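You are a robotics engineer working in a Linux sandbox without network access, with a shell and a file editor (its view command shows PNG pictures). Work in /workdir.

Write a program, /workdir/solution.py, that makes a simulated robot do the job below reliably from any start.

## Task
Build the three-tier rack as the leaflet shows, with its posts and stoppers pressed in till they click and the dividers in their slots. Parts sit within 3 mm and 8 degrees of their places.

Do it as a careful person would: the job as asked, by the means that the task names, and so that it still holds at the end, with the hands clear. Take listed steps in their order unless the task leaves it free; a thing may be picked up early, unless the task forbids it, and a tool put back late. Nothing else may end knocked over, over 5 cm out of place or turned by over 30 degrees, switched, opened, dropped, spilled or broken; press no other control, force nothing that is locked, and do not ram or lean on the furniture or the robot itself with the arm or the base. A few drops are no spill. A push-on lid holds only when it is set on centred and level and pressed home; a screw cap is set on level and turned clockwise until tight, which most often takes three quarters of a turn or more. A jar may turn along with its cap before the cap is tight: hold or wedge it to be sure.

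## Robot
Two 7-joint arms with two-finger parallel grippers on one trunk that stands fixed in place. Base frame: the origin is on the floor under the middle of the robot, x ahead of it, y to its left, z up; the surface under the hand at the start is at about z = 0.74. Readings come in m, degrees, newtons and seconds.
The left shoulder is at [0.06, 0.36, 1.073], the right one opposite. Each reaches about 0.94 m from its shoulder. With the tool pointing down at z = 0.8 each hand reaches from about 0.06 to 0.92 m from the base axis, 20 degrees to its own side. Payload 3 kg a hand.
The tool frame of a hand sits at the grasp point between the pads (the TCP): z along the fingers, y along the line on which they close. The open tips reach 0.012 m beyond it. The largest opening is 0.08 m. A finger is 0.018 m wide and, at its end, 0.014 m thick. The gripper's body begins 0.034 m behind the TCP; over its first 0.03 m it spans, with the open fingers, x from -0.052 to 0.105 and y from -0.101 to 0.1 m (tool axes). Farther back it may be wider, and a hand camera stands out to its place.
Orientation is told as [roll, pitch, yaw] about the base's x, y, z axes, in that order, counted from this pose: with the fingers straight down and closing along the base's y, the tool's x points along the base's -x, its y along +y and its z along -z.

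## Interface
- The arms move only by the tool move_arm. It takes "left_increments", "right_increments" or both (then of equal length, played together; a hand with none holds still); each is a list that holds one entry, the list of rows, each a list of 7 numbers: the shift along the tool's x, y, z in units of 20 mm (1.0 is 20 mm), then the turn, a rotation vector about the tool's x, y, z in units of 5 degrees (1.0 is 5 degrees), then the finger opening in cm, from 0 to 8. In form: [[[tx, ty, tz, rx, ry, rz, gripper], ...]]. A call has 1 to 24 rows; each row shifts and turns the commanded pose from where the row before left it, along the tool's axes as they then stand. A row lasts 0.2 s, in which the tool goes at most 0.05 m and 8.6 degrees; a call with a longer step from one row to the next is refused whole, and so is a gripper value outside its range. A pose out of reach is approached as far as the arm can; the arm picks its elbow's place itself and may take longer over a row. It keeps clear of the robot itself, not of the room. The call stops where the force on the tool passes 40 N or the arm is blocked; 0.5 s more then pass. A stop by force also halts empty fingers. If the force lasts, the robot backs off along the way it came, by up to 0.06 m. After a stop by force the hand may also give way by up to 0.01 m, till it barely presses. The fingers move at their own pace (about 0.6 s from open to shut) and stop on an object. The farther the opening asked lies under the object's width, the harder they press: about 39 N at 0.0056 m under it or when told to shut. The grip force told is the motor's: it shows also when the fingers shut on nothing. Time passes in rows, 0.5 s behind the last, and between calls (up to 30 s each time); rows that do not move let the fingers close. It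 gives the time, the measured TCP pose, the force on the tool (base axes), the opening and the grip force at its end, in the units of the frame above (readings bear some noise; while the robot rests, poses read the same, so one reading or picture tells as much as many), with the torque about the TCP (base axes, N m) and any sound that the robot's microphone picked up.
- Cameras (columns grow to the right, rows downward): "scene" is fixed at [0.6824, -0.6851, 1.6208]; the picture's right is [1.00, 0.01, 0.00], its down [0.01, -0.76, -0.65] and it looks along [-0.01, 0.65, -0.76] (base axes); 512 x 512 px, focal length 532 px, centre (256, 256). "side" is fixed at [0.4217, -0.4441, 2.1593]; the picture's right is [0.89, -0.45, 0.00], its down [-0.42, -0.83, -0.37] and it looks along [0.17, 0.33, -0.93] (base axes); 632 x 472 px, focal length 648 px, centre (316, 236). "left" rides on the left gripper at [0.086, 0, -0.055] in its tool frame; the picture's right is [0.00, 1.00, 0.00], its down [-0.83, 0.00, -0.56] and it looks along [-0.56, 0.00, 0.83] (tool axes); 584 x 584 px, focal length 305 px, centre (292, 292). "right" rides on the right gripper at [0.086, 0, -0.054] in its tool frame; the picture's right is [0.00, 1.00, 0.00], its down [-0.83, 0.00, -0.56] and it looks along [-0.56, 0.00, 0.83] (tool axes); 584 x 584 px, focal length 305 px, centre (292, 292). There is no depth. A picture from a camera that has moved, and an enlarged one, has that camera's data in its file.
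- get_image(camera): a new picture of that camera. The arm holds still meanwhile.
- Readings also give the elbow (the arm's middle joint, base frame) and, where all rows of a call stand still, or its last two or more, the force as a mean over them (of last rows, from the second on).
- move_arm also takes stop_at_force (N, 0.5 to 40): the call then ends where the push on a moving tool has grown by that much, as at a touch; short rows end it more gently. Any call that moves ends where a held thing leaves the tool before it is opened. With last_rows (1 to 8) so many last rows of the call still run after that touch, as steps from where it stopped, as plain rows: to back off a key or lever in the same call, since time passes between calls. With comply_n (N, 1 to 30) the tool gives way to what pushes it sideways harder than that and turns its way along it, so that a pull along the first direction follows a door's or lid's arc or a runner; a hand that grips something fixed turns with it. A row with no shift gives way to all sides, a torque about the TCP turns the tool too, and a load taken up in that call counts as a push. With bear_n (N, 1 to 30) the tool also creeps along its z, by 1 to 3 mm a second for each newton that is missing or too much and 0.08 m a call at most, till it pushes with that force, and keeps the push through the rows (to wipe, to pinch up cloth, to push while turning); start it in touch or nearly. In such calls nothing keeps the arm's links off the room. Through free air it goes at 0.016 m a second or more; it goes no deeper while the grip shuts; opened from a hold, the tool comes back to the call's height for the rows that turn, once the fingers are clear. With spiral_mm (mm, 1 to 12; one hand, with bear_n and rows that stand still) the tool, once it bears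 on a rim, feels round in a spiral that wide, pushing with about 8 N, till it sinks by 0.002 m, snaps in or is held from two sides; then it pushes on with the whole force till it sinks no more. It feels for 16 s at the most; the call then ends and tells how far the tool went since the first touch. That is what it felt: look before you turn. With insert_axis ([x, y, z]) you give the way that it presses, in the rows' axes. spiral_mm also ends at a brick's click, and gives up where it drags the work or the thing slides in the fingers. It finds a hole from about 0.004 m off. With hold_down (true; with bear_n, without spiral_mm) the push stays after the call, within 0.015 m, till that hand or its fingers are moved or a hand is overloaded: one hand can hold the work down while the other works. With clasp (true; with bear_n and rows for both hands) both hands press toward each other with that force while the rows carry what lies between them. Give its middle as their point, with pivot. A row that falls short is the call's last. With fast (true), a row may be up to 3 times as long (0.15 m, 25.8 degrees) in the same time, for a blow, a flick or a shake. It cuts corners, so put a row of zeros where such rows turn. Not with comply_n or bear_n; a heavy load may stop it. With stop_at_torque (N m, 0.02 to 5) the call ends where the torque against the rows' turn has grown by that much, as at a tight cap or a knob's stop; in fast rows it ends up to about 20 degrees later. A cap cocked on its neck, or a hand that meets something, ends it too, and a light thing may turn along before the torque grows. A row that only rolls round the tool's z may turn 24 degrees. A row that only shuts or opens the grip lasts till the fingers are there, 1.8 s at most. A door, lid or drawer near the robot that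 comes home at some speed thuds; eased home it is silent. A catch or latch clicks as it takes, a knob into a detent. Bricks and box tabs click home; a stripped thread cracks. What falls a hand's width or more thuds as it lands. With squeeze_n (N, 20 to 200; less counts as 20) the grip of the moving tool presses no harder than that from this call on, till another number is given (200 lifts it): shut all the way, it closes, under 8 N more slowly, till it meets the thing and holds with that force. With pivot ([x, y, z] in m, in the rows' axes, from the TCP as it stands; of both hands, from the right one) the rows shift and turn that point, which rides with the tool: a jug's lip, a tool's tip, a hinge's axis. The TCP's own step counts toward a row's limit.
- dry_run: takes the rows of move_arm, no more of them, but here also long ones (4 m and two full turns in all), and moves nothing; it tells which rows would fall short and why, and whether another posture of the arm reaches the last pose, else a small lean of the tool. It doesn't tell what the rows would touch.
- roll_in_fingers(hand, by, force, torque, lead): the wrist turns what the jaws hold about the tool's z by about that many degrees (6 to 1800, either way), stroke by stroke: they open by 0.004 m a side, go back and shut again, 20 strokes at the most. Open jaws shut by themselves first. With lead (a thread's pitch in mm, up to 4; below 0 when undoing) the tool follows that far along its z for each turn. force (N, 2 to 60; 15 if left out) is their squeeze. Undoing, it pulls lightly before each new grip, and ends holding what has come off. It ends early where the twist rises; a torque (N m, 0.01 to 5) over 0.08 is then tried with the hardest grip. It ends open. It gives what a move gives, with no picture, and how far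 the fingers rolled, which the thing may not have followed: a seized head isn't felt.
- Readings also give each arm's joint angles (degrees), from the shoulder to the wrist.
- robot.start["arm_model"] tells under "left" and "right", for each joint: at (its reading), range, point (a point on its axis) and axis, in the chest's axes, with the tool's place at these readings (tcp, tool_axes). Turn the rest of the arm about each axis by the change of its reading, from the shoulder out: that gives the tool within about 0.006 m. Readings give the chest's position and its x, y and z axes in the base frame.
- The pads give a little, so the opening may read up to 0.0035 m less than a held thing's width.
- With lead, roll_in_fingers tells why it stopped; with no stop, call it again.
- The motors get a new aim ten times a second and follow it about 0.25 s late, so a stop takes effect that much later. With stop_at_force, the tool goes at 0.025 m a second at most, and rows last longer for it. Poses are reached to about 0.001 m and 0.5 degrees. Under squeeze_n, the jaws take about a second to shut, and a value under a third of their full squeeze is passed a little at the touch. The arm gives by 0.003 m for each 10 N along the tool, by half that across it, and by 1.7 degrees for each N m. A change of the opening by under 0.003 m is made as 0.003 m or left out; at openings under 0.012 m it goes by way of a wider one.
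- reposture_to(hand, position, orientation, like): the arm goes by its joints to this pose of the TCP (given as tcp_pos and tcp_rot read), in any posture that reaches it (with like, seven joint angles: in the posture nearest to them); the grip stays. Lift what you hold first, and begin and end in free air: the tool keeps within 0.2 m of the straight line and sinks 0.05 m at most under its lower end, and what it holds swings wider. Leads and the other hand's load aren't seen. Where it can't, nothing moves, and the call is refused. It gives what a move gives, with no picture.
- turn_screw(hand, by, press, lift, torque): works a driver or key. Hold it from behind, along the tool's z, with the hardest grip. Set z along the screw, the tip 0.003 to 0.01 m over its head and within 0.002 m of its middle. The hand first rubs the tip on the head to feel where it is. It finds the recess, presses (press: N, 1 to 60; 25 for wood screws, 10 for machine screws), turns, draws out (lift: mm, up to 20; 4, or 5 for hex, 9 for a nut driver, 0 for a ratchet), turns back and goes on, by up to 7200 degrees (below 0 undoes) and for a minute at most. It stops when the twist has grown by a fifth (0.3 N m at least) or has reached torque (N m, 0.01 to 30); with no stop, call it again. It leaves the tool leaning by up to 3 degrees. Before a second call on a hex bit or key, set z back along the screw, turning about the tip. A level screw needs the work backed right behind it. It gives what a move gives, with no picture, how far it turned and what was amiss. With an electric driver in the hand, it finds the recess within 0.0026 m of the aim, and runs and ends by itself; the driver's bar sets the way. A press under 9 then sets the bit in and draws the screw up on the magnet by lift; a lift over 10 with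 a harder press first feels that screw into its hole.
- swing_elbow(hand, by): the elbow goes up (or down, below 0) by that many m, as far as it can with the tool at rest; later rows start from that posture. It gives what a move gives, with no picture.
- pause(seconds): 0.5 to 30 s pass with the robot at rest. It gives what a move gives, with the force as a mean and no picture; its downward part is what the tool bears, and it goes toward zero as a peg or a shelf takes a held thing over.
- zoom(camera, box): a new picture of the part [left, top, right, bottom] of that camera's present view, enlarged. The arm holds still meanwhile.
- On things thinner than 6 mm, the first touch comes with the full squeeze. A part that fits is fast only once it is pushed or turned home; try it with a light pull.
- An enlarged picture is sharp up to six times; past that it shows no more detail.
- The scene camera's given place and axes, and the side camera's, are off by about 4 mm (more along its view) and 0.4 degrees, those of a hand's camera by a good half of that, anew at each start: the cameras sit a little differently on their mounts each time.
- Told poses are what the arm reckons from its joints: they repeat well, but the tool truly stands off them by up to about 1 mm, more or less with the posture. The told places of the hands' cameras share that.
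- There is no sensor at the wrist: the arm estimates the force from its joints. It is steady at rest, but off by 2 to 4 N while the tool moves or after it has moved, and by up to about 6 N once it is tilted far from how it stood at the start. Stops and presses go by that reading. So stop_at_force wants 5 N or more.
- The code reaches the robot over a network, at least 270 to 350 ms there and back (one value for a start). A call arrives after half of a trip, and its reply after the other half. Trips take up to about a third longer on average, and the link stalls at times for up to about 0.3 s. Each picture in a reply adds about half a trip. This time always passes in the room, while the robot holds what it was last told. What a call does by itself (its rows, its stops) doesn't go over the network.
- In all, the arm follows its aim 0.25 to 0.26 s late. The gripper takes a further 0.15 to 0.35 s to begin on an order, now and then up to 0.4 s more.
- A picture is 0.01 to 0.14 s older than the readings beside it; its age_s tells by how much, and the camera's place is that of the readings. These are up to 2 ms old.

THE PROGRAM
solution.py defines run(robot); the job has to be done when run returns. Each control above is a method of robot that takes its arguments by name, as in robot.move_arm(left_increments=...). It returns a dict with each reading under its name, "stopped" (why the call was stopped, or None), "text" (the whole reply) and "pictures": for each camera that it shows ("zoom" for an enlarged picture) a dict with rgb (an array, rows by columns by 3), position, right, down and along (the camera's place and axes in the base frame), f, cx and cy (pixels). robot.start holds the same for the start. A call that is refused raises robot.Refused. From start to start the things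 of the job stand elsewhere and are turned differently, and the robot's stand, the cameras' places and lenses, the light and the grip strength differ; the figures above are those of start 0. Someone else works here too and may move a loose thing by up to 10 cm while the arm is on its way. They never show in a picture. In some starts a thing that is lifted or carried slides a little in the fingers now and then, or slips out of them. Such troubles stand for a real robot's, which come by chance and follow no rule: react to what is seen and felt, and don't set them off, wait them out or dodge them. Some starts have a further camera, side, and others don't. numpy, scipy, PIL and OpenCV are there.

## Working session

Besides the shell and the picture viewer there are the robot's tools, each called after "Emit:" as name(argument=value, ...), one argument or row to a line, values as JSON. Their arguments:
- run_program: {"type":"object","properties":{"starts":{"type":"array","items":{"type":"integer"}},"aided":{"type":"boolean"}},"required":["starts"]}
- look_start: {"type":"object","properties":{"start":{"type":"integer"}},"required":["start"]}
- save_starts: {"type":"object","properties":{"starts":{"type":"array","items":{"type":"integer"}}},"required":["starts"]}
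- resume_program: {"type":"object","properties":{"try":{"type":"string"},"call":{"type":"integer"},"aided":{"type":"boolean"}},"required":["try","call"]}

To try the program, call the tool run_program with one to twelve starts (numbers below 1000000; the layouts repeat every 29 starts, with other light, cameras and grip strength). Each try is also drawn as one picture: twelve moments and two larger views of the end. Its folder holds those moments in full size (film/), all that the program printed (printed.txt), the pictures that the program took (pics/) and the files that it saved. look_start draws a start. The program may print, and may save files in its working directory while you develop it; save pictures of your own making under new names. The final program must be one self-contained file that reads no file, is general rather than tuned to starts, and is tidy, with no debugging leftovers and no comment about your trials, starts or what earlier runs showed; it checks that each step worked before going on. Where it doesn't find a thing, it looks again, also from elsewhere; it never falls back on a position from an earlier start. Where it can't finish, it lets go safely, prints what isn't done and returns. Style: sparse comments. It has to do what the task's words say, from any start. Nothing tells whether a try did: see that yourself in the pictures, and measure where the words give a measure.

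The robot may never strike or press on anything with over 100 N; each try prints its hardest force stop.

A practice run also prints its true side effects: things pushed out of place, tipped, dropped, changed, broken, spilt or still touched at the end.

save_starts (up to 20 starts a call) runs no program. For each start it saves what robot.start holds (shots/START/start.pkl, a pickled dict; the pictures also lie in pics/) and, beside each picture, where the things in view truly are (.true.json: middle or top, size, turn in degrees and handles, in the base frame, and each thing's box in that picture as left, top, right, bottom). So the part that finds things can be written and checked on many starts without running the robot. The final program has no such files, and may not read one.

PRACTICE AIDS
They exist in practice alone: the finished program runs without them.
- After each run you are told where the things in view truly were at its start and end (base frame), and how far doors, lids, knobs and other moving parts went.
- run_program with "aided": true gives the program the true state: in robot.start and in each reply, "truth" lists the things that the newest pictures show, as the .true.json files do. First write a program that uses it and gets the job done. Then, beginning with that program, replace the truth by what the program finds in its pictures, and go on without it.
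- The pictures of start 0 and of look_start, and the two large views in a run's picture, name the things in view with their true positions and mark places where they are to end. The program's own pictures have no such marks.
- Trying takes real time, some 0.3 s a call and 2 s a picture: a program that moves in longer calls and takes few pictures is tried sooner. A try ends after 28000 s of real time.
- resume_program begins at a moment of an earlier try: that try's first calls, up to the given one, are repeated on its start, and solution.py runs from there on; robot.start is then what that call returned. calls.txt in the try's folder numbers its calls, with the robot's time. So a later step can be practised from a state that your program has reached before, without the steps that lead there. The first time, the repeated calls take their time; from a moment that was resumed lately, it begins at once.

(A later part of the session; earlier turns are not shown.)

View /tmp/a.jpg

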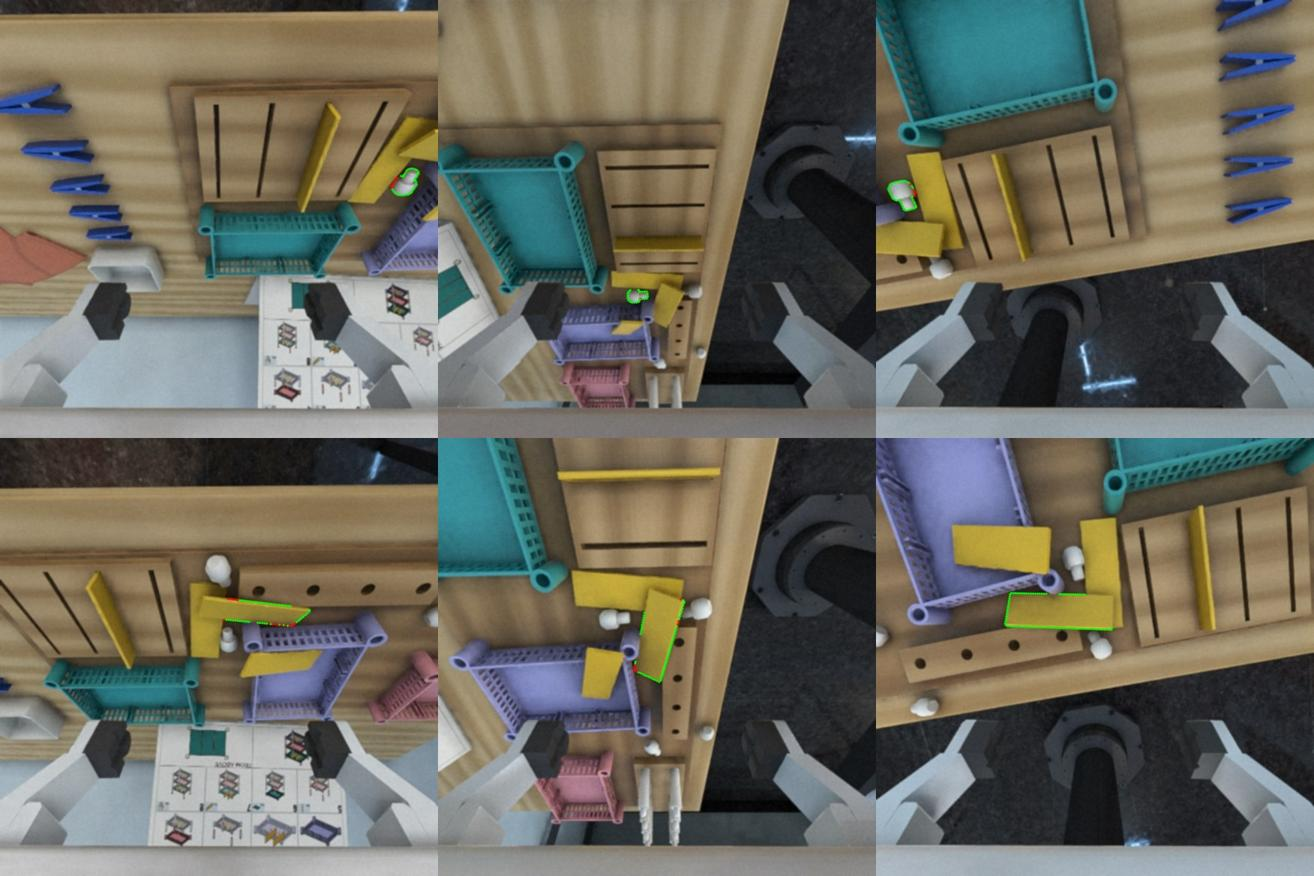

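```bash
cd /workdir && wc -l src/* && cat src/10_geometry* && cat src/15_dev*
```

```text
   163 src/10_geometry.py
    67 src/15_dev.py
   273 src/20_vision.py
   341 src/30_bench.py
   314 src/40_arm.py
   281 src/50_planning.py
   721 src/60_job.py
  2160 total
"""Builds the three-tier rack: finds the parts with the hand cameras, plans each grasp and checks each step."""
import itertools
from collections import namedtuple
from dataclasses import dataclass

import cv2
import numpy as np
from scipy import ndimage
from scipy.spatial import ConvexHull
from scipy.spatial.transform import Rotation

MM = 0.001
DEG = np.pi / 180
UP = np.array([0.0, 0.0, 1.0])
DOWN = np.diag([-1.0, 1.0, -1.0])

TABLE = 0.740
BOARD = 0.749
HOLDER = 0.7645
TRAY_HEIGHT = 0.040
TIER = 0.105
PEG = 0.014
SOCKETS = [(x, y) for x in (-0.099, 0.099) for y in (-0.069, 0.069)]
SLOTS = (-0.031, 0.031)
TRAYS = ('lavender', 'pink', 'teal')


def pose(place=(0, 0, 0), turn=None):
    result = np.eye(4)
    result[:3, 3] = place
    if turn is not None:
        result[:3, :3] = turn
    return result


def spin(vector):
    return Rotation.from_rotvec(vector).as_matrix()


def flat(x, y, z, yaw=0.0):
    return pose((x, y, z), spin(UP * yaw * DEG))


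def inverse(frame):
    return pose(-frame[:3, :3].T @ frame[:3, 3], frame[:3, :3].T)


def apply(frame, points):
    return np.asarray(points, float) @ frame[:3, :3].T + frame[:3, 3]


def unit(vector):
    return vector / np.maximum(np.linalg.norm(vector, axis=-1, keepdims=True), 1e-12)


def square(vectors, to):
    return unit(vectors - (vectors * to).sum(-1, keepdims=True) * to)


def between(first, second):
    return np.arccos(np.clip((first * second).sum(-1), -1, 1)) / DEG


def wrap(angle, period=360):
    return (angle + period / 2) % period - period / 2


def heading(vector):
    return np.arctan2(vector[..., 1], vector[..., 0]) / DEG


def lean(frame):
    return between(frame[:3, 2], UP)


class Solid:
    """A convex piece."""

    def __init__(self, points):
        self.points = np.array(points, float)
        self.planes = np.unique(ConvexHull(self.points).equations.round(7), axis=0)
        self.middle = self.points.mean(0)
        self.radius = np.linalg.norm(self.points - self.middle, axis=1).max()

    def entry(self, origin, rays):
        """How far each ray goes before it enters the piece, infinite where it misses."""
        result = np.full(len(rays), np.inf)
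        offset = self.middle - origin
        near = np.flatnonzero(offset @ offset - (rays @ offset) ** 2 < self.radius ** 2)
        if len(near):
            rate = rays[near] @ self.planes[:, :3].T
            gap = self.planes[:, :3] @ origin + self.planes[:, 3]
            reach = -gap / np.where(np.abs(rate) < 1e-9, 1e-9, rate)
            enter = np.where(rate < 0, reach, -np.inf).max(1)
            leave = np.where(rate >= 0, reach, np.inf).min(1)
            result[near] = np.where((enter < leave) & (enter > 0), enter, np.inf)
        return result

    def cloud(self, spacing):
        low, high = self.points.min(0), self.points.max(0)
        axes = [np.linspace(a, b, int(np.ceil((b - a) / spacing)) + 1) for a, b in zip(low, high)]
        grid = np.stack(np.meshgrid(*axes), -1).reshape(-1, 3)
        depth = (grid @ self.planes[:, :3].T + self.planes[:, 3]).max(1)
        return np.vstack([self.points[::1 + len(self.points) // 40], grid[(depth < 1e-5) & (depth > -0.6 * spacing)]])


def block(xs, ys, zs):
    return Solid(np.array(list(itertools.product(xs, ys, zs))) * MM)


def turned(profile, x=0.0, y=0.0):
    """A lathed piece from (height, radius) pairs in mm."""
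    angles = np.arange(32) * np.pi / 16
    return Solid([(x + r * MM * np.cos(a), y + r * MM * np.sin(a), z * MM) for z, r in profile for a in angles])


def wall(along, across, side):
    corners = [(end * (along - inset), side * (across - inset - thick), z) for end in (-1, 1) for thick in (0, 3)
               for inset, z in ((0.9, 1.5), (0, 40.2))]
    return Solid(np.array(corners)[:, [0, 1, 2] if along > across else [1, 0, 2]] * MM)


SHAPES = {
    'tray': [block((-89, 89), (-59, 59), (1, 4))]
            + [wall(*size, side) for size in ((93, 63), (63, 93)) for side in (-1, 1)]
            + [turned([(0, 10.5), (40, 10.5)], x, y) for x, y in SOCKETS],
    'divider': [Solid([np.array([a * (59.5 - cut), b * (1.9 - cut), 20 + c * (19 + cut)]) * MM
                       for a, b, c in itertools.product((-1, 1), repeat=3) for cut in (0, 1)])],
    'post': [turned([(0, 5), (1.5, 6), (14, 6)]), turned([(14, 9), (79, 9)]), turned([(79, 5), (88, 5), (91, 3)])],
    'stopper': [turned([(0, 5), (1.5, 6), (14, 6)]), turned([(14, 9), (17, 11), (28, 11), (33, 7)])],
}


class Thing:
    """A part of the kit. Its frame lies at its underside, or at the tip of its lower peg."""

    def __init__(self, kind, colour, frame):
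        self.kind, self.colour, self.pose = kind, colour, frame
        self.solids = SHAPES[kind]
        self.tray = None
        self.failed = []

    @property
    def middle(self):
        return apply(self.pose, UP * {'post': 0.0455, 'stopper': 0.0225}.get(self.kind, 0.02))

    @property
    def upright(self):
        return lean(self.pose) < 40

    def __str__(self):
        return f'{self.colour} {self.kind}'


PALM = [block((-20, 20), (-101, 101), (-110, -34)), block((-52, -20), (-17, 17), (-85, -46))]
WRIST = [block((75, 110), (-13, 13), (-84, -50)), block((20, 100), (-13, 13), (-105, -70)),
         turned([(-270, 48), (-110, 48)]), turned([(-160, 30), (-116, 30)], -0.043, 0.043)]


def fingers(opening):
    return [Solid([(x * MM, side * (opening / 2 + y * MM), z * MM) for x in (-9, 9)
                   for y, z in ((0, 12), (12, 12), (14.5, 9), (14.5, -7), (26, -22), (26, -34), (0, -34))])
            for side in (-1, 1)]
import time as _time  #D
_LOG = {'file': None, 'pic': 0}  #D
np.set_printoptions(precision=4, suppress=True, linewidth=200)  #D
def note(*words):  #D
    if _LOG['file'] is None: _LOG['file'] = open('log.txt', 'w')  #D
    print(*words, file=_LOG['file'], flush=True)  #D
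def mm(v): return np.round(np.asarray(v) * 1000, 1).tolist()  #D
def st(s): return '(' + ' '.join(f'{v:.4f}' for v in s[:3]) + ' ' + ' '.join(f'{v:.1f}' for v in s[3:]) + ')'  #D
def note_reply(arm, reply, target, options):  #D
    heard = [l for l in reply['text'].split('\n') if not l.startswith(('left', 'right', 't:', 'chest', 'stopped'))]  #D
    m = stance_of(arm.tool, target[3])  #D
    note(f"      t{reply['t']:.0f} {arm.side[0]}", st(m), 'err', mm(m[:3] - target[:3]), np.round(m[3:] - target[3:], 1).tolist(), 'F', arm.force.tolist(), 'w', arm.width, 'q', np.rint(arm.joints).astype(int).tolist(), options or '', (reply['stopped'] or '')[:110], ' '.join(heard)[:200])  #D
def note_picture(name, shots, things, scene, faint=False):  #D
    from PIL import Image  #D
    ims = []  #D
    for sh in shots:  #D
        im = np.clip(sh.rgb, 0, 255).astype(np.uint8).copy()  #D
        for t in things:  #D
            px = sh.outline(t, scene, faint and t.colour == 'white')[1]; off = sh.edges(t, scene, 2 * MM, faint)[2]  #D
            for q, o in zip(px, off): cv2.circle(im, tuple(int(round((v - .5) * 8)) for v in q), 7, (0, 255, 0) if np.isfinite(o) else (255, 0, 0), -1, cv2.LINE_AA, 3)  #D
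        ims.append(cv2.resize(im, (584, 584)))  #D
    _LOG['pic'] += 1  #D
    Image.fromarray(np.hstack(ims)).save(f"v{_LOG['pic']:03d}_{name}.jpg", quality=88)  #D
    note(f"   picture v{_LOG['pic']:03d}_{name}")  #D
def twist(T): return mm(T[:3, 3]) + np.round(Rotation.from_matrix(T[:3, :3]).as_rotvec(degrees=True), 1).tolist()  #D
def note_bench(b):  #D
    note('bench', {k: len(b.loose(k)) for k in ('tray', 'post', 'divider', 'stopper')}, 'kit', b.kit.pose[:2, 3], 'leaflet', b.leaflet and b.leaflet.pose[:2, 3], 'doubts', len(b.doubts))  #D
    for t in b.loose('tray') + b.loose('stopper'): note('   ', t, t.middle, 'lean', round(lean(t.pose)), 'head', round(heading(t.pose[:3, 0] if t.kind == 'tray' else -t.pose[:3, 2]), 1))  #D
import pickle as _pk, os as _os, glob as _glob  #D
def dump(name, job, shots=()):  #D
    class P(_pk.Pickler):  #D
        def persistent_id(self, o):  #D
            if o is job.left.robot: return 'robot'  #D
            if isinstance(o, type) or callable(o) and hasattr(o, '__code__'):  #D
                if getattr(o, '__module__', 0) == dump.__module__ and globals().get(o.__name__) is o: return o.__name__  #D
    slim = []  #D
    for s in shots:  #D
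        c = Shot.__new__(Shot); c.__dict__.update(s.__dict__); c.maps = {}; c.rgb = np.clip(s.rgb + .5, 0, 255).astype(np.uint8); slim.append(c)  #D
    with open(name + '.pkl', 'wb') as f: P(f).dump((job, slim))  #D
def undump(path, robot=None):  #D
    class U(_pk.Unpickler):  #D
        def persistent_load(self, k): return robot if k == 'robot' else globals()[k]  #D
    job, shots = U(open(path, 'rb')).load()  #D
    for s in shots: s.rgb = s.rgb.astype(np.float32)  #D
    return job, shots  #D
def resumed(robot):  #D
    if robot.start['t'] < 1: return None  #D
    path = min(_glob.glob(RESUME + '/job*.pkl'), key=lambda p: abs(int(p[-8:-4]) - robot.start['t']))  #D
    note('resumed', path, robot.start['t'])  #D
    job = undump(path, robot)[0]  #D
    for arm in job.arms: arm.read(robot.start)  #D
    return job  #D
_SP = {'rng': None, 'hold': None, 'left': None, 'count': 0}  #D
def spoil(arm, rows, options):  #D
    if not DROPS or not arm.held or options or arm.other.opening == 0: return  #D
    if _SP['rng'] is None: _SP['rng'] = np.random.default_rng(int(abs(arm.robot.start['right_tcp_pos'][0]) * 1e4) + SEED)  #D
    if _SP['hold'] is not arm.origin:  #D
        _SP['hold'] = arm.origin; r = _SP['rng']  #D
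        _SP['left'] = int(r.integers(4, 24)) if r.random() < DROPS.get(arm.held.kind, 0) and _SP['count'] < DROPS['most'] else None  #D
    if _SP['left'] is not None:  #D
        k = _SP['left']; _SP['left'] -= len(rows)  #D
        if k < len(rows):  #D
            _SP['left'] = None; _SP['count'] += 1; note('SPOIL', arm.held); tail = len(rows) - k  #D
            rows[k + 1:] = [r for r in rows[k + 1:k + 4]] + [[0.0] * 7 for _ in range(4)]  #D
            for r in rows[k:k + 4]: r[6] = min(arm.width * 100 + 1.2, 8)  #D
            del rows[24 * (k // 24 + 1):]  #D
DROPS, SEED, RESUME = {'divider': 0.3, 'post': 0.15, 'stopper': 0.2, 'tray': 0.2, 'most': 4}, 0, ''  #D
```

```bash
cd /workdir && cat src/20_vision*
```

```text
def ramp(value, zero, one):
    return np.clip((value - zero) / (one - zero), 0, 1)


def sample(image, pixels):
    """Bilinear values at picture coordinates, shaped (rows, columns, 2)."""
    at = (pixels - 0.5).astype(np.float32)
    return cv2.remap(image, at[..., 0], at[..., 1], cv2.INTER_LINEAR, borderMode=cv2.BORDER_REPLICATE)


def nudge(frame, twist):
    """The motion by a small shift and turn given in the axes of a frame."""
    origin, axes = frame[:3, 3], frame[:3, :3]
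    turn = spin(axes @ twist[3:])
    return pose(origin + axes @ twist[:3] - turn @ origin, turn)


def spread(shift, turn):
    return np.concatenate([np.broadcast_to(shift, 3) * MM, np.broadcast_to(turn, 3) * DEG])


def camera_pose(picture):
    axes = np.column_stack([picture['right'], picture['down'], picture['along']])
    return pose(picture['position'], Rotation.from_matrix(axes).as_matrix())


class Eye:
    """A hand camera's mounting error and colour cast."""

    def __init__(self):
        self.trim = np.eye(4)
        self.woods = []


class Shot:
    def __init__(self, picture, eye, hands, wood=None):
        self.eye, self.hands = eye, hands
        self.told = camera_pose(picture)
        self.drift = np.eye(4)
        self.f = picture['f']
        self.centre = np.array([picture['cx'], picture['cy']], float)
        self.rgb = cv2.GaussianBlur(np.asarray(picture['rgb'], np.float32), (0, 0), 0.7)
        self.size = np.array(self.rgb.shape[1::-1])
        self.wood = self.find_wood() if wood is None else wood
        self.maps = {}

    @property
    def pose(self):
        return self.told @ self.eye.trim @ self.drift

    def project(self, points):
        local = apply(inverse(self.pose), points)
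        depth = local[..., 2]
        return self.centre + self.f * local[..., :2] / np.maximum(depth, 1e-3)[..., None], depth

    def rays(self, pixels):
        local = np.concatenate([(pixels - self.centre) / self.f, np.ones_like(pixels[..., :1])], -1)
        return unit(local) @ self.pose[:3, :3].T

    def within(self, pixels, margin=3):
        return ((pixels > margin) & (pixels < self.size - margin)).all(-1)

    def chroma(self, rgb):
        red, green, blue = np.moveaxis(np.log(rgb + 4), -1, 0)
        return red - green, blue - green, rgb[..., 1]

    def find_wood(self):
        """The table's colour, which serves as the white balance."""
        u, v, light = self.chroma(self.rgb[::4, ::4])
        wood = (u > 0.03) & (u < 0.38) & (v < -0.15) & (v > -0.6) & (light > 35) & (light < 215)
        if wood.mean() > 0.04:
            self.eye.woods.append([np.median(channel[wood]) for channel in (u, v, light)])
        if not self.eye.woods:
            return np.array([0.19, -0.32, 100.0])
        return (np.median(self.eye.woods, axis=0) + self.eye.woods[-1]) / 2

    def likeness(self, colour):
        """How much each pixel looks like this colour, from 0 to 1."""
        if colour not in self.maps:
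            u, v, light = self.chroma(self.rgb)
            u, v, light = u - self.wood[0] + 0.18, v - self.wood[1] - 0.28, light / self.wood[2]
            if colour == 'white':
                warm = (u - v) / 0.46
                value = (ramp(warm, 0.80, 0.35) * ramp(warm, -0.65, -0.35)
                         * ramp(np.abs(u + 0.63 * v), 0.26, 0.13) * ramp(light, 0.38, 0.62))
            elif colour == 'wood':
                value = ramp(u - v, 0.05, 0.2) * ramp(light, 0.3, 0.5)
            elif colour == 'lavender':
                value = ramp(v, 0.06, 0.22) * ramp(v, 0.85, 0.65) * ramp(u, 0.26, 0.12) * ramp(u, -0.45, -0.25)
                value = value * ramp(light, 0.15, 0.3)
            elif colour == 'pink':
                value = ramp(u + 0.63 * v, 0.12, 0.32) * ramp(u, 0.12, 0.26) * ramp(v, -0.2, -0.08)
                value = value * ramp(light, 0.1, 0.2)
            elif colour == 'teal':
                value = ramp(u, -0.2, -0.5) * ramp(v, 0.55, 0.35) * ramp(v, -0.45, -0.25)
            else:
                value = ramp(v + 1.2 * u, -0.24, -0.48) * ramp(u, -0.12, 0.02)
            self.maps[colour] = value.astype(np.float32)
        return self.maps[colour]

    def cast(self, rays, frame, solids):
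        back = inverse(frame)
        origin, local = apply(back, self.pose[:3, 3]), rays @ back[:3, :3].T
        return np.min([solid.entry(origin, local) for solid in solids], axis=0)

    def free_range(self, scene, colour):
        """How far the view is open at every third pixel, which is not at all toward known things of this colour."""
        pixels = np.moveaxis(np.indices(self.size[::-1] // 3 + 1)[::-1], 0, -1) * 3 + 1.5
        rays = self.rays(pixels.reshape(-1, 2))
        reach, blind = np.full(len(rays), np.inf), np.zeros(len(rays), bool)
        for thing in scene:
            hit = self.cast(rays, thing.pose, thing.solids)
            blind, reach = np.where(hit < reach, thing.colour == colour, blind), np.minimum(reach, hit)
        for frame, solids in self.hands:
            blind |= np.isfinite(self.cast(rays, frame, solids))
        blind = ndimage.binary_dilation(blind.reshape(pixels.shape[:2]))
        return np.where(blind, 0, reach.reshape(blind.shape))

    def cover(self, bodies, grow=0):
        """The pixels that these posed solids take up."""
        mask = np.zeros(self.size[::-1], np.uint8)
        for frame, solids in bodies:
            for solid in solids:
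                local = apply(inverse(self.pose) @ frame, solid.points)
                front, behind = local[local[:, 2] > 0.004], local[local[:, 2] <= 0.004]
                if len(front):
                    cuts = [a + (b - a) * (a[2] - 0.004) / (a[2] - b[2]) for a in front[:8] for b in behind[:8]]
                    local = np.vstack([front, *cuts])
                    pixels = np.clip(self.centre + self.f * local[:, :2] / local[:, 2:], -20000, 20000)
                    cv2.fillConvexPoly(mask, cv2.convexHull(pixels.astype(np.int32)), 1)
        if grow:
            mask = cv2.dilate(mask, np.ones((2 * grow + 1, 2 * grow + 1), np.uint8))
        return mask

    def outline(self, thing, scene, faint=False):
        """Points on the thing's silhouette that should show, with their pixels and outward normals."""
        points, normals = [], []
        for solid in thing.solids:
            corners = apply(thing.pose, solid.points)
            pixels, depth = self.project(corners)
            if depth.min() < 0.02 or (pixels.max(0) < 0).any() or (pixels.min(0) > self.size).any():
                continue
            a = cv2.convexHull(pixels.astype(np.float32), returnPoints=False).ravel()
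            b = np.roll(a, -1)
            run = pixels[b] - pixels[a]
            length = np.linalg.norm(run, axis=1)
            ends = np.cumsum(length)
            stops = np.arange(1.0, ends[-1], max(3.0, 1.5 * MM * self.f / depth.mean()))
            side = np.searchsorted(ends, stops)
            part = (1 - (ends[side] - stops) / length[side])[:, None]
            normal = unit(run[side])[:, ::-1] * (1, -1)
            outward = np.sign(((pixels[a[side]] - pixels[a].mean(0)) * normal).sum(1))
            points.append(corners[a[side]] * (1 - part) + corners[b[side]] * part)
            normals.append(normal * outward[:, None])
        if not points:
            return np.zeros((0, 3)), np.zeros((0, 2)), np.zeros((0, 2))
        points, normals = np.vstack(points), np.vstack(normals)
        pixels, depth = self.project(points)
        keep = self.within(pixels, 6)
        points, normals, pixels, depth = points[keep], normals[keep], pixels[keep], depth[keep]
        outside = self.rays(pixels + normals * np.maximum(2, MM * self.f / depth)[:, None])
        direct = self.rays(pixels)
        distance = np.linalg.norm(points - self.pose[:3, 3], axis=1)
        clear = np.ones(len(points), bool)
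        for other in scene:
            hit = self.cast(outside, other.pose, other.solids)
            blends = other is thing or (other.colour == thing.colour and not faint)
            clear &= np.isinf(hit) if blends else hit > distance + 4 * MM * (other.colour == thing.colour)
            if other is not thing:
                clear &= self.cast(direct, other.pose, other.solids) > distance - MM
        for frame, solids in self.hands:
            clear &= np.isinf(self.cast(outside, frame, solids)) & (self.cast(direct, frame, solids) > distance)
        return points[clear], pixels[clear], normals[clear]

    def edges(self, thing, scene, span, faint=False):
        """How far the seen edge lies outside the expected one in m, and how that changes as each point moves."""
        faint = faint and thing.colour == 'white'
        points, pixels, normals = self.outline(thing, scene, faint)
        if not len(points):
            return points, points, np.zeros(0), np.zeros(0)
        local = apply(inverse(self.pose), points)
        grain = local[:, 2] / self.f
        step = np.maximum(span / grain, 2.5) / 10
        ticks = np.arange(-16, 17)
        line = pixels[:, None] + normals[:, None] * (step[:, None] * ticks)[..., None]
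        total = np.cumsum(sample(self.likeness(thing.colour), line), axis=1)
        at = np.arange(6, 27)
        inside = (total[:, at - 1] - total[:, at - 5]) / 4
        drop = inside - (total[:, at + 6] - total[:, at]) / 6
        if faint:
            u, v, light = self.chroma(sample(self.rgb, line))
            tone = np.cumsum(np.dstack([3 * u, 3 * v, np.log(light + 4)]), axis=1)
            jump = np.linalg.norm(tone[:, at - 1] - tone[:, at - 4] - tone[:, at + 3] + tone[:, at], axis=2) / 3
            drop = np.maximum(drop, 0.7 * ramp(inside, 0.2, 0.6) * jump / (jump + 0.2))
        best = np.argmax(drop * (1 - 0.002 * ticks[at] ** 2), axis=1)
        found = (drop[np.arange(len(best)), best] > 0.3) & (best > 0) & (best < 20)
        offset = ticks[at][best] * step

        fine = np.maximum(0.5, step / 2)[:, None] * np.arange(-6, 7)
        line = pixels[:, None] + normals[:, None] * (offset[:, None] + fine)[..., None]
        change = np.diff(sample(self.rgb, line) ** 1.5, axis=1)
        way = unit(change[:, 2:-2].sum(1))
        slope = (change * way[:, None]).sum(2)
        slope = np.maximum(slope - 0.4 * slope[:, 2:-2].max(1, keepdims=True), 0) + 1e-6
        offset = offset + (slope * (fine[:, 1:] + fine[:, :-1]) / 2).sum(1) / slope.sum(1)

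        across = np.column_stack([normals, -(normals * local[:, :2]).sum(1) / local[:, 2]]) @ self.pose[:3, :3].T
        return points, across, np.where(found, offset * grain, np.nan), grain


class Loose:
    """Things that a fit may move as one, about a frame and within a prior spread."""

    def __init__(self, things, frame, sigma):
        self.things, self.frame, self.sigma = things, frame, sigma


def fit(shots, scene, groups, spans=(6, 3, 1.5), drifts=None, trim=None, faint=False):
    """Lays the outlines of the groups on the pictures. Gives each thing's count of points and the share that fit."""
    drifts = drifts or {}
    eyes = list({id(shot.eye): shot.eye for shot in shots}.values()) if trim is not None else []
    owners = [*groups, *drifts, *eyes]
    column = {id(owner): 6 * k for k, owner in enumerate(owners)}
    sigma = np.concatenate([group.sigma for group in groups] + list(drifts.values()) + [trim] * len(eyes))
    sigma = np.maximum(sigma, 1e-7)
    total = np.zeros(len(sigma))

    def lever(points, across, frame):
        return np.hstack([across @ frame[:3, :3], np.cross(points - frame[:3, 3], across) @ frame[:3, :3]])

    for span in spans:
        blocks, tally = [], {thing: [0, 0] for group in groups for thing in group.things}
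        for shot, group in itertools.product(shots, groups):
            for thing in group.things:
                points, across, offset, grain = shot.edges(thing, scene, span * MM, faint)
                tally[thing][0] += len(offset)
                found = np.isfinite(offset)
                if found.sum() < 4:
                    continue
                points, across = points[found], across[found]
                rows = np.zeros((len(points), len(sigma)))
                rows[:, column[id(group)]:][:, :6] = lever(points, across, group.frame)
                for owner in (shot, shot.eye):
                    if id(owner) in column:
                        rows[:, column[id(owner)]:][:, :6] = -lever(points, across, shot.pose)
                noise = np.hypot(0.12 * MM, 0.35 * grain[found])
                blocks.append((thing, rows * sigma, offset[found], noise, min(1.0, 25 / len(points))))
        if not blocks:
            break
        rows, offset, noise = (np.concatenate([entry[k] for entry in blocks]) for k in (1, 2, 3))
        share = np.concatenate([np.full(len(entry[2]), entry[4]) for entry in blocks])
        move = np.zeros(len(sigma))
        for width in (0.6, 0.3, 0.15, 0.08):
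            scale = np.maximum(width * span * MM, 2 * noise)
            weight = share / noise ** 2 / (1 + ((offset - rows @ move) / scale) ** 2) ** 2
            move = np.linalg.solve(rows.T @ (rows * weight[:, None]) + np.eye(len(sigma)),
                                   rows.T @ (offset * weight) - total)
        total += move
        for thing, rows, offset, noise, _ in blocks:
            tally[thing][1] += int((np.abs(offset - rows @ move) < 0.3 * MM + 2 * noise).sum())
        for owner, twist in zip(owners, (move * sigma).reshape(-1, 6)):
            if isinstance(owner, Loose):
                motion = nudge(owner.frame, twist)
                owner.frame = pose(apply(motion, owner.frame[:3, 3]), owner.frame[:3, :3])
                for thing in owner.things:
                    thing.pose = motion @ thing.pose
            elif isinstance(owner, Shot):
                owner.drift = owner.drift @ nudge(np.eye(4), twist)
            else:
                owner.trim = owner.trim @ nudge(np.eye(4), twist)
    return {thing: (seen, good / max(seen, 1)) for thing, (seen, good) in tally.items()}
```

```bash
cd /workdir && cat src/30_bench*
```

```text
CELL = 0.002
CORNER = np.array([0.34, -0.76])
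CELLS = (400, 740)
FLOOR = CORNER + CELL * np.moveaxis(np.indices(CELLS), 0, -1)
FIXTURES = [block((-34, 285), (-390, 390), (-9, 0)), block((-21, 21), (-105, 105), (0, 15.5)),
            block((-21, 76), (178, 375), (0, 15.5)), block((-32, 106), (-366, -170), (0, 15.5))]
POST_HOLES = [(x, y) for x in (0.0, 0.055) for y in (0.199, 0.251, 0.303, 0.355)]
DIVIDER_HOLES = [(0.037, y) for y in (-0.190, -0.242, -0.294, -0.346)]
STOPPER_HOLES = [(0.0, y) for y in (-0.084, -0.028, 0.028, 0.084)]
COUNTS = {'tray': 3, 'post': 8, 'divider': 4, 'stopper': 4}
RADIUS = {'post': 0.009, 'stopper': 0.011}
LEAFLET = Solid([(up * 0.5 + back, across, up * 0.866) for up in (0, 0.297) for across in (-0.21, 0.21)
                 for back in (0, 0.004)])


def cell_of(points):
    index = np.rint((points[..., :2] - CORNER) / CELL).astype(int)
    return np.clip(index[..., 0], 0, CELLS[0] - 1), np.clip(index[..., 1], 0, CELLS[1] - 1)


def disc(radius):
    size = 2 * int(round(radius / CELL)) + 1
    return cv2.getStructuringElement(cv2.MORPH_ELLIPSE, (size, size))


def chart(shots, colour, heights, hidden=()):
    """A map from above of where the colour shows at all of these heights."""
    total, count = np.zeros(CELLS), np.full(CELLS, 1e-3)
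    for shot in shots:
        blind = shot.cover(shot.hands + [(thing.pose, thing.solids) for thing in hidden], 3)
        value, weight = 1.0, 1.0
        for height in heights:
            pixels, depth = shot.project(np.dstack([FLOOR, np.full(CELLS, height)]))
            pixels = np.clip(pixels, -10, 3000)
            value = np.minimum(value, sample(shot.likeness(colour), pixels))
            weight = weight * (shot.within(pixels) & (depth > 0.04) & (sample(blind, pixels) == 0))
        above = max(shot.pose[2, 3] - heights[0], 0.01)
        weight = weight * above / (above ** 2 + ((FLOOR - shot.pose[:2, 3]) ** 2).sum(-1))
        total += weight * value
        count += weight
    return (total / count).astype(np.float32)


def peaks(image, length, width, margin, turns, count, least):
    """The places (x, y, yaw) where a rectangle of this size stands out on a chart."""
    reach = int((np.hypot(length, width) / 2 + 2 * margin) / CELL) + 1
    x, y = (np.indices((2 * reach + 1,) * 2) - reach) * CELL
    best, angle, shapes = np.full(CELLS, -1.0), np.zeros(CELLS, int), []
    for k in range(turns):
        cos, sin = np.cos(np.pi * k / turns), np.sin(np.pi * k / turns)
        gap = np.maximum(np.abs(x * cos + y * sin) - length / 2, np.abs(y * cos - x * sin) - width / 2)
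        inside, ring = gap <= 1e-6, (gap > 0.4 * margin) & (gap <= 1.4 * margin)
        score = cv2.filter2D(image, -1, (inside / inside.sum() - ring / ring.sum()).astype(np.float32))
        angle[score > best], best = k, np.maximum(best, score)
        shapes.append(gap <= min(width / 2 + 0.006, 0.012) + 0.004)
    best = np.pad(best, reach, constant_values=-1)
    found = []
    while len(found) < count and best.max() > least:
        i, j = np.array(np.unravel_index(best.argmax(), best.shape)) - reach
        found.append((*FLOOR[i, j], 180 * angle[i, j] / turns))
        best[i:i + 2 * reach + 1, j:j + 2 * reach + 1][shapes[angle[i, j]]] = -1
    return found


def level_trays(shots, colour, height):
    image = cv2.morphologyEx(chart(shots, colour, (height + 0.005, height + 0.036)), cv2.MORPH_CLOSE, disc(0.006))
    return [Thing('tray', colour, flat(x, y, height, yaw)) for x, y, yaw in peaks(image, 0.186, 0.126, 0.012, 45, 1, 0.25)]


def centred(kind, colour, middle, turn):
    thing = Thing(kind, colour, pose(turn=turn))
    thing.pose[:3, 3] = middle - thing.middle
    return thing


def lying(kind, middle, bearing, tipped=90):
    """A post or stopper on its side, with its lower peg pointing to the bearing."""
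    return centred(kind, 'white', middle, spin(UP * bearing * DEG) @ spin([0, -tipped * DEG, 0]))


def readings(kind, colour, clump):
    """The ways in which a part could lie to make up a clump of points."""
    middle = (clump.min(0) + clump.max(0) + 2 * clump.mean(0)) / 4
    long, _, thin = np.linalg.svd(clump - middle, full_matrices=False)[2]
    if kind == 'stopper':
        return [lying(kind, middle, bearing) for bearing in range(0, 360, 45)] + [lying(kind, middle, 0, 0)]
    if kind == 'post':
        return [lying(kind, middle, heading(-axis), np.arccos(axis[2]) / DEG) for axis in (long, -long, UP)]
    level, thin = square(long, UP), thin * np.sign(thin[2])
    if kind == 'tray':
        axes = [(level, np.cross(UP, level)), (long, np.cross(thin, long))]
    else:
        axes = [(level, np.cross(UP, level)), (level, UP), (long, thin), (long, square(UP, long))]
    turns = [np.column_stack([x, y, np.cross(x, y)]) for x, y in axes]
    return [centred(kind, colour, middle, turn if turn[2, 2] > -0.01 else turn * (-1, 1, -1)) for turn in turns]


def levelled(divider, floor):
    """A fallen divider laid flat, if it is nearly so and the floor under it is even."""
    under = floor[cell_of(apply(divider.pose, divider.solids[0].cloud(0.006)))]
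    if between(divider.pose[:3, 1] * np.sign(divider.pose[2, 1]), UP) > 10 or np.ptp(under) > MM:
        return divider
    long = square(divider.pose[:3, 0], UP)
    middle = np.append(divider.middle[:2], under.max() + 1.9 * MM)
    return centred('divider', 'yellow', middle, np.column_stack([long, UP, np.cross(long, UP)]))


def resting(thing, shift=8.0, rise=0.3, tilt=0.05):
    """How a thing that stands or lies somewhere may differ from its supposed pose."""
    if thing.kind not in RADIUS:
        return Loose([thing], pose(thing.middle), spread((shift, shift, rise), (tilt, tilt, shift)))
    if thing.upright:
        return Loose([thing], pose(thing.pose[:3, 3]), spread((shift, shift, rise), (tilt, tilt, 0)))
    frame = flat(*thing.middle, heading(thing.pose[:3, 2]))
    return Loose([thing], frame, spread((shift, shift, rise), (0, 10 * tilt, 4 * shift)))


class Bench:
    """What is known of the things on the table."""

    def __init__(self):
        self.things = []
        self.kit = self.leaflet = None
        self.bare = np.zeros(CELLS, np.uint8)
        self.doubts = []

    @property
    def scene(self):
        return self.things + [thing for thing in (self.kit, self.leaflet) if thing]

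    def loose(self, kind):
        return [thing for thing in self.things if thing.kind == kind and thing.tray is None]

    def tray(self, colour):
        return next((thing for thing in self.things if thing.kind == 'tray' and thing.colour == colour), None)

    def load(self, tray):
        return [thing for thing in self.things if thing.tray is tray]

    def from_rack(self, thing):
        x, y, _ = np.abs(apply(inverse(self.tray(TRAYS[0]).pose), thing.middle))
        return np.linalg.norm(np.maximum(np.subtract((x, y), SOCKETS[-1]), 0))

    def heights(self, things):
        top = np.full(CELLS, TABLE, np.float32)
        if self.leaflet:
            back, across = np.moveaxis((FLOOR - self.leaflet.pose[:2, 3]) @ self.leaflet.pose[:2, :2], -1, 0)
            top += np.clip(1.75 * back, 0, 0.265) * (np.abs(across) < 0.215)
        things, parts = things + [self.kit] * bool(self.kit), np.zeros_like(top)
        pieces = [apply(thing.pose, solid.points) for thing in things for solid in thing.solids]
        for corners in sorted(pieces, key=lambda corners: corners[:, 2].max()):
            outline = cv2.convexHull(np.rint((corners[:, 1::-1] - CORNER[::-1]) / CELL * 8).astype(np.int32))
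            cv2.fillConvexPoly(parts, outline, float(corners[:, 2].max()), shift=3)
        return np.maximum(top, parts)

    def ground(self, x, y):
        if self.kit is None:
            return BOARD
        local = apply(inverse(self.kit.pose), (x, y, BOARD))[:2]
        return max([TABLE] + [BOARD + solid.points[:, 2].max() for solid in FIXTURES
                              if (np.abs(local - solid.middle[:2]) < np.ptp(solid.points, axis=0)[:2] / 2).all()])

    def best_of(self, shots, guesses, instead=None, **freedom):
        """Fits each guess and gives the best with its score."""
        results, scene = [], [thing for thing in self.scene if thing is not instead]
        for thing in guesses:
            near = sorted((shot for shot in shots if len(shot.outline(thing, scene + [thing])[0]) > 8),
                          key=lambda shot: np.linalg.norm(shot.pose[:3, 3] - thing.middle))[:5]
            seen, share = fit(near, scene + [thing], [resting(thing, **freedom)], (9, 5, 3, 2))[thing]
            results.append((thing, share * seen / (seen + 8)))
        return max(results, key=lambda result: result[1])

    def admit(self, shots, guesses, least, **freedom):
        thing, score = self.best_of(shots, guesses, **freedom)
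        if score > least and not self.taken(*thing.middle[:2], thing.kind):
            self.things.append(thing)

    def confirm(self, shots, thing):
        """Corrects the pose of a loose thing. Tells whether it is still there."""
        guesses, freedom = [Thing(thing.kind, thing.colour, thing.pose)], {}
        if thing.kind in RADIUS and not thing.upright:
            bearings = heading(-thing.pose[:3, 2]) + np.arange(0, 360, 60 if thing.kind == 'stopper' else 180)
            guesses += [lying(thing.kind, thing.middle, bearing) for bearing in bearings]
            freedom = dict(rise=1, tilt=0.2)
        found, score = self.best_of(shots, guesses, thing, **freedom)
        note(f'   confirm {thing} {score:.2f} moved', mm(found.middle - thing.middle), 'lean', round(lean(found.pose)), 'turn', round(wrap(heading(found.pose[:3, 1]) - heading(thing.pose[:3, 1])), 1))  #D
        if score > 0.45:
            self.move(thing, found.pose)
        return score > 0.45

    def stack(self, thing):
        """A thing with all that it carries."""
        return [thing] + [upper for part in self.load(thing) for upper in self.stack(part)]

    def move(self, thing, frame):
        motion = frame @ inverse(thing.pose)
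        for part in self.stack(thing):
            moved = motion @ part.pose
            part.pose = pose(moved[:3, 3], Rotation.from_matrix(moved[:3, :3]).as_matrix())

    def missing(self, kind):
        return COUNTS[kind] - sum(thing.kind == kind for thing in self.things)

    def find_trays(self, shots, least=0.5):
        for colour in TRAYS:
            if self.tray(colour) is None:
                for guess in level_trays(shots, colour, BOARD):
                    self.admit(shots, [guess], least)

    def find_rack(self, shots, tier):
        """Follows the rack, by its top tier, to where it stands now."""
        base, former = self.tray(TRAYS[0]), tier.pose
        for guess in level_trays(shots, tier.colour, former[2, 3]):
            yaw = heading(former[:3, 0])
            frame = flat(*guess.pose[:3, 3], yaw + wrap(heading(guess.pose[:3, 0]) - yaw, 180))
            self.move(base, frame @ inverse(former) @ base.pose)
            group = Loose(self.stack(base), frame, spread((8, 8, 0), (0, 0, 8)))
            if fit(shots, self.scene, [group], (9, 5, 3, 2))[tier][1] < 0.45:
                self.move(base, former @ inverse(tier.pose) @ base.pose)
        note('   rack moved', twist(inverse(former) @ tier.pose))  #D

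    def free_holes(self, kind):
        """The poses in which a part of this kind could stand in its holder."""
        level = 0.0 if kind == 'divider' else HOLDER - PEG - BOARD
        holes = {'post': POST_HOLES, 'divider': DIVIDER_HOLES, 'stopper': STOPPER_HOLES}.get(kind, [])
        return [frame for frame in (self.kit.pose @ flat(x, y, level) for x, y in holes)
                if not self.taken(*frame[:2, 3], kind)]

    def find_standing(self, shots):
        if self.missing('divider'):
            image = chart(shots, 'yellow', (HOLDER + 0.005, BOARD + 0.037))
            for x, y, yaw in peaks(image, 0.115, 0.003, 0.008, 60, 6, 0.25):
                if self.missing('divider') and not self.taken(x, y, 'divider'):
                    self.admit(shots, [Thing('divider', 'yellow', flat(x, y, BOARD, yaw))], 0.4)
        if self.missing('post'):
            image = chart(shots, 'white', (0.79, 0.805, 0.82, 0.835))
            for x, y, _ in peaks(image, 0.01, 0.01, 0.01, 1, 14, 0.25):
                if self.missing('post') and not self.taken(x, y, 'post'):
                    self.admit(shots, [Thing('post', 'white', flat(x, y, HOLDER - PEG))], 0.45)

    def taken(self, x, y, kind):
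        return any(np.linalg.norm(thing.middle[:2] - (x, y)) < 0.014 for thing in self.loose(kind))

    def find_kit(self):
        """Places the board, the holders and the strip by the posts and dividers that stand in them."""
        seen = [np.array([thing.middle[:2] for thing in self.loose(kind)]) for kind in ('post', 'divider')]
        if not all(len(points) for points in seen):
            return
        holes, points = np.array(POST_HOLES + DIVIDER_HOLES), np.vstack(seen)
        best = None
        for a, b in itertools.product(POST_HOLES, DIVIDER_HOLES):
            yaw = heading(seen[0][0] - seen[1][0]) - heading(np.subtract(a, b))
            turn = spin(UP * yaw * DEG)[:2, :2]
            shift = seen[0][0] - turn @ a
            gaps = np.linalg.norm((holes @ turn.T + shift)[:, None] - points, axis=2).min(0)
            misfit = np.minimum(gaps, 0.02).sum()
            if best is None or misfit < best[0]:
                best = misfit, flat(*shift, BOARD, yaw)
        self.kit = Thing('tray', 'wood', best[1])
        self.kit.solids = FIXTURES

    def find_leaflet(self, shots):
        image = cv2.morphologyEx(chart(shots, 'white', (TABLE,), self.things), cv2.MORPH_CLOSE, disc(0.03))
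        image[np.abs(FLOOR[..., 1] - self.kit.pose[1, 3]) > 0.38] = 0
        image[FLOOR[..., 0] < self.kit.pose[0, 3] + 0.25] = 0
        for x, y, yaw in sorted(peaks(image, 0.42, 0.04, 0.015, 60, 3, 0.1)):
            leaflet = Thing('tray', 'white', flat(x, y, TABLE, wrap(yaw - 90, 180)) @ pose((-0.022, 0, 0)))
            leaflet.solids = [LEAFLET]
            if fit(shots, self.scene + [leaflet], [resting(leaflet, 10)], (25, 12, 6, 3))[leaflet][1] > 0.2:
                self.leaflet = leaflet
                return

    def find_table(self, shots):
        seen = (chart(shots, 'wood', (TABLE,), self.things) > 0.5) | (np.abs(self.heights([]) - BOARD) < MM)
        self.bare = cv2.morphologyEx(seen.astype(np.uint8), cv2.MORPH_CLOSE, disc(0.02))

    def find_stoppers(self, shots):
        if not self.missing('stopper'):
            return
        hidden = [thing for thing in self.scene if thing is not self.kit]
        image = np.max([chart(shots, 'white', (z,), hidden) for z in (0.752, 0.761, 0.773)], axis=0)
        local = (FLOOR - self.kit.pose[:2, 3]) @ self.kit.pose[:2, :2]
        near = (np.abs(local[..., 0] - 0.16) < 0.27) & (np.abs(local[..., 1]) < 0.45)
        spots = [(x, y) for x, y, _ in peaks(image, 0.016, 0.016, 0.012, 1, 30, 0.2) if near[cell_of(np.array([x, y]))]]
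        for x, y in spots[:self.missing('stopper') + 3] * 2:
            if self.missing('stopper') and not self.taken(x, y, 'stopper'):
                levels = {self.ground(x + a, y + b) for a, b in itertools.product((-0.008, 0.008), repeat=2)}
                guesses = [lying('stopper', (x, y, level + RADIUS['stopper']), bearing)
                           for level in levels for bearing in range(0, 360, 60)]
                guesses += [Thing('stopper', 'white', hole) for hole in self.free_holes('stopper')
                            if np.linalg.norm(hole[:2, 3] - (x, y)) < 0.02]
                self.admit(shots, guesses, 0.5, rise=3, tilt=1)
        self.doubts += [spot for spot in spots if not self.taken(*spot, 'stopper')][:3]

    def clumps(self, shots, colour):
        """Clumps of points close above the known surfaces that show this colour from all sides, the largest first."""
        top, floor = self.heights(self.things), FLOOR[::2, ::2]
        ceiling = cv2.dilate(top, np.ones((81, 81), np.uint8))[::2, ::2, None] + 0.05
        levels = np.arange(TABLE + CELL, ceiling.max(), 2 * CELL)
        local = (floor - self.kit.pose[:2, 3]) @ self.kit.pose[:2, :2]
        near = (np.abs(local[..., 0] - 0.13) < 0.27) & (np.abs(local[..., 1]) < 0.62)
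        grid = near[..., None] & (levels > top[::2, ::2, None]) & (levels < ceiling)
        cells = np.argwhere(grid)
        points = np.column_stack([floor[cells[:, 0], cells[:, 1]], levels[cells[:, 2]]])
        votes = np.zeros((len(points), 5))
        for shot in shots:
            pixels, depth = shot.project(points)
            seen = np.flatnonzero(shot.within(pixels) & (depth > 0.05))
            column, row = pixels[seen].astype(int).T
            sight = points[seen] - shot.pose[:3, 3]
            counts = np.linalg.norm(sight, axis=1) < shot.free_range(self.scene, colour)[row // 3, column // 3]
            alike = cv2.dilate(shot.likeness(colour), np.ones((3, 3), np.uint8))[row, column] > 0.4
            votes[seen] += counts[:, None] * np.column_stack([~alike, alike, alike[:, None] * unit(sight)])
            keep = votes[:, 0] <= len(shots) / 4
            cells, points, votes = cells[keep], points[keep], votes[keep]
        keep = (votes[:, 1] > 3.5 * votes[:, 0]) & (np.linalg.norm(votes[:, 2:], axis=1) < 0.98 * votes[:, 1])
        grid[:] = False
        grid[tuple(cells[keep].T)] = True
        labels = ndimage.label(ndimage.binary_dilation(grid))[0][tuple(cells[keep].T)]
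        sizes = np.bincount(labels, minlength=1)
        return [points[keep][labels == k] for k in np.argsort(-sizes) if sizes[k] > 12]

    def find_strays(self, shots):
        """Looks for the missing parts in any place and attitude."""
        wanted = [('tray', colour) for colour in TRAYS if self.tray(colour) is None]
        wanted += [(kind, colour) for kind, colour in (('divider', 'yellow'), ('post', 'white'), ('stopper', 'white'))
                   if self.missing(kind)]
        for kind, colour in wanted:
            results = []
            for clump in self.clumps(shots, colour)[:1 if kind == 'tray' else 5]:
                thing, _ = self.best_of(shots, readings(kind, colour, clump), rise=6, tilt=5)
                results.append(self.best_of(shots, [thing], rise=6, tilt=5))
                note('   stray', kind, len(clump), clump.mean(0), mm(np.ptp(clump, axis=0)), f'{results[-1][1]:.2f}', thing.middle, 'lean', round(lean(thing.pose)))  #D
            floor = cv2.erode(self.heights(self.things), disc(0.004))
            for thing, score in sorted(results, key=lambda result: -result[1]):
                if score < 0.5 or thing.middle[2] < floor[cell_of(thing.middle)] - 4 * MM:
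                    self.doubts.append(thing.middle[:2])
                elif self.missing(kind) and not self.taken(*thing.middle[:2], kind):
                    self.things.append(levelled(thing, floor) if kind == 'divider' else thing)
```

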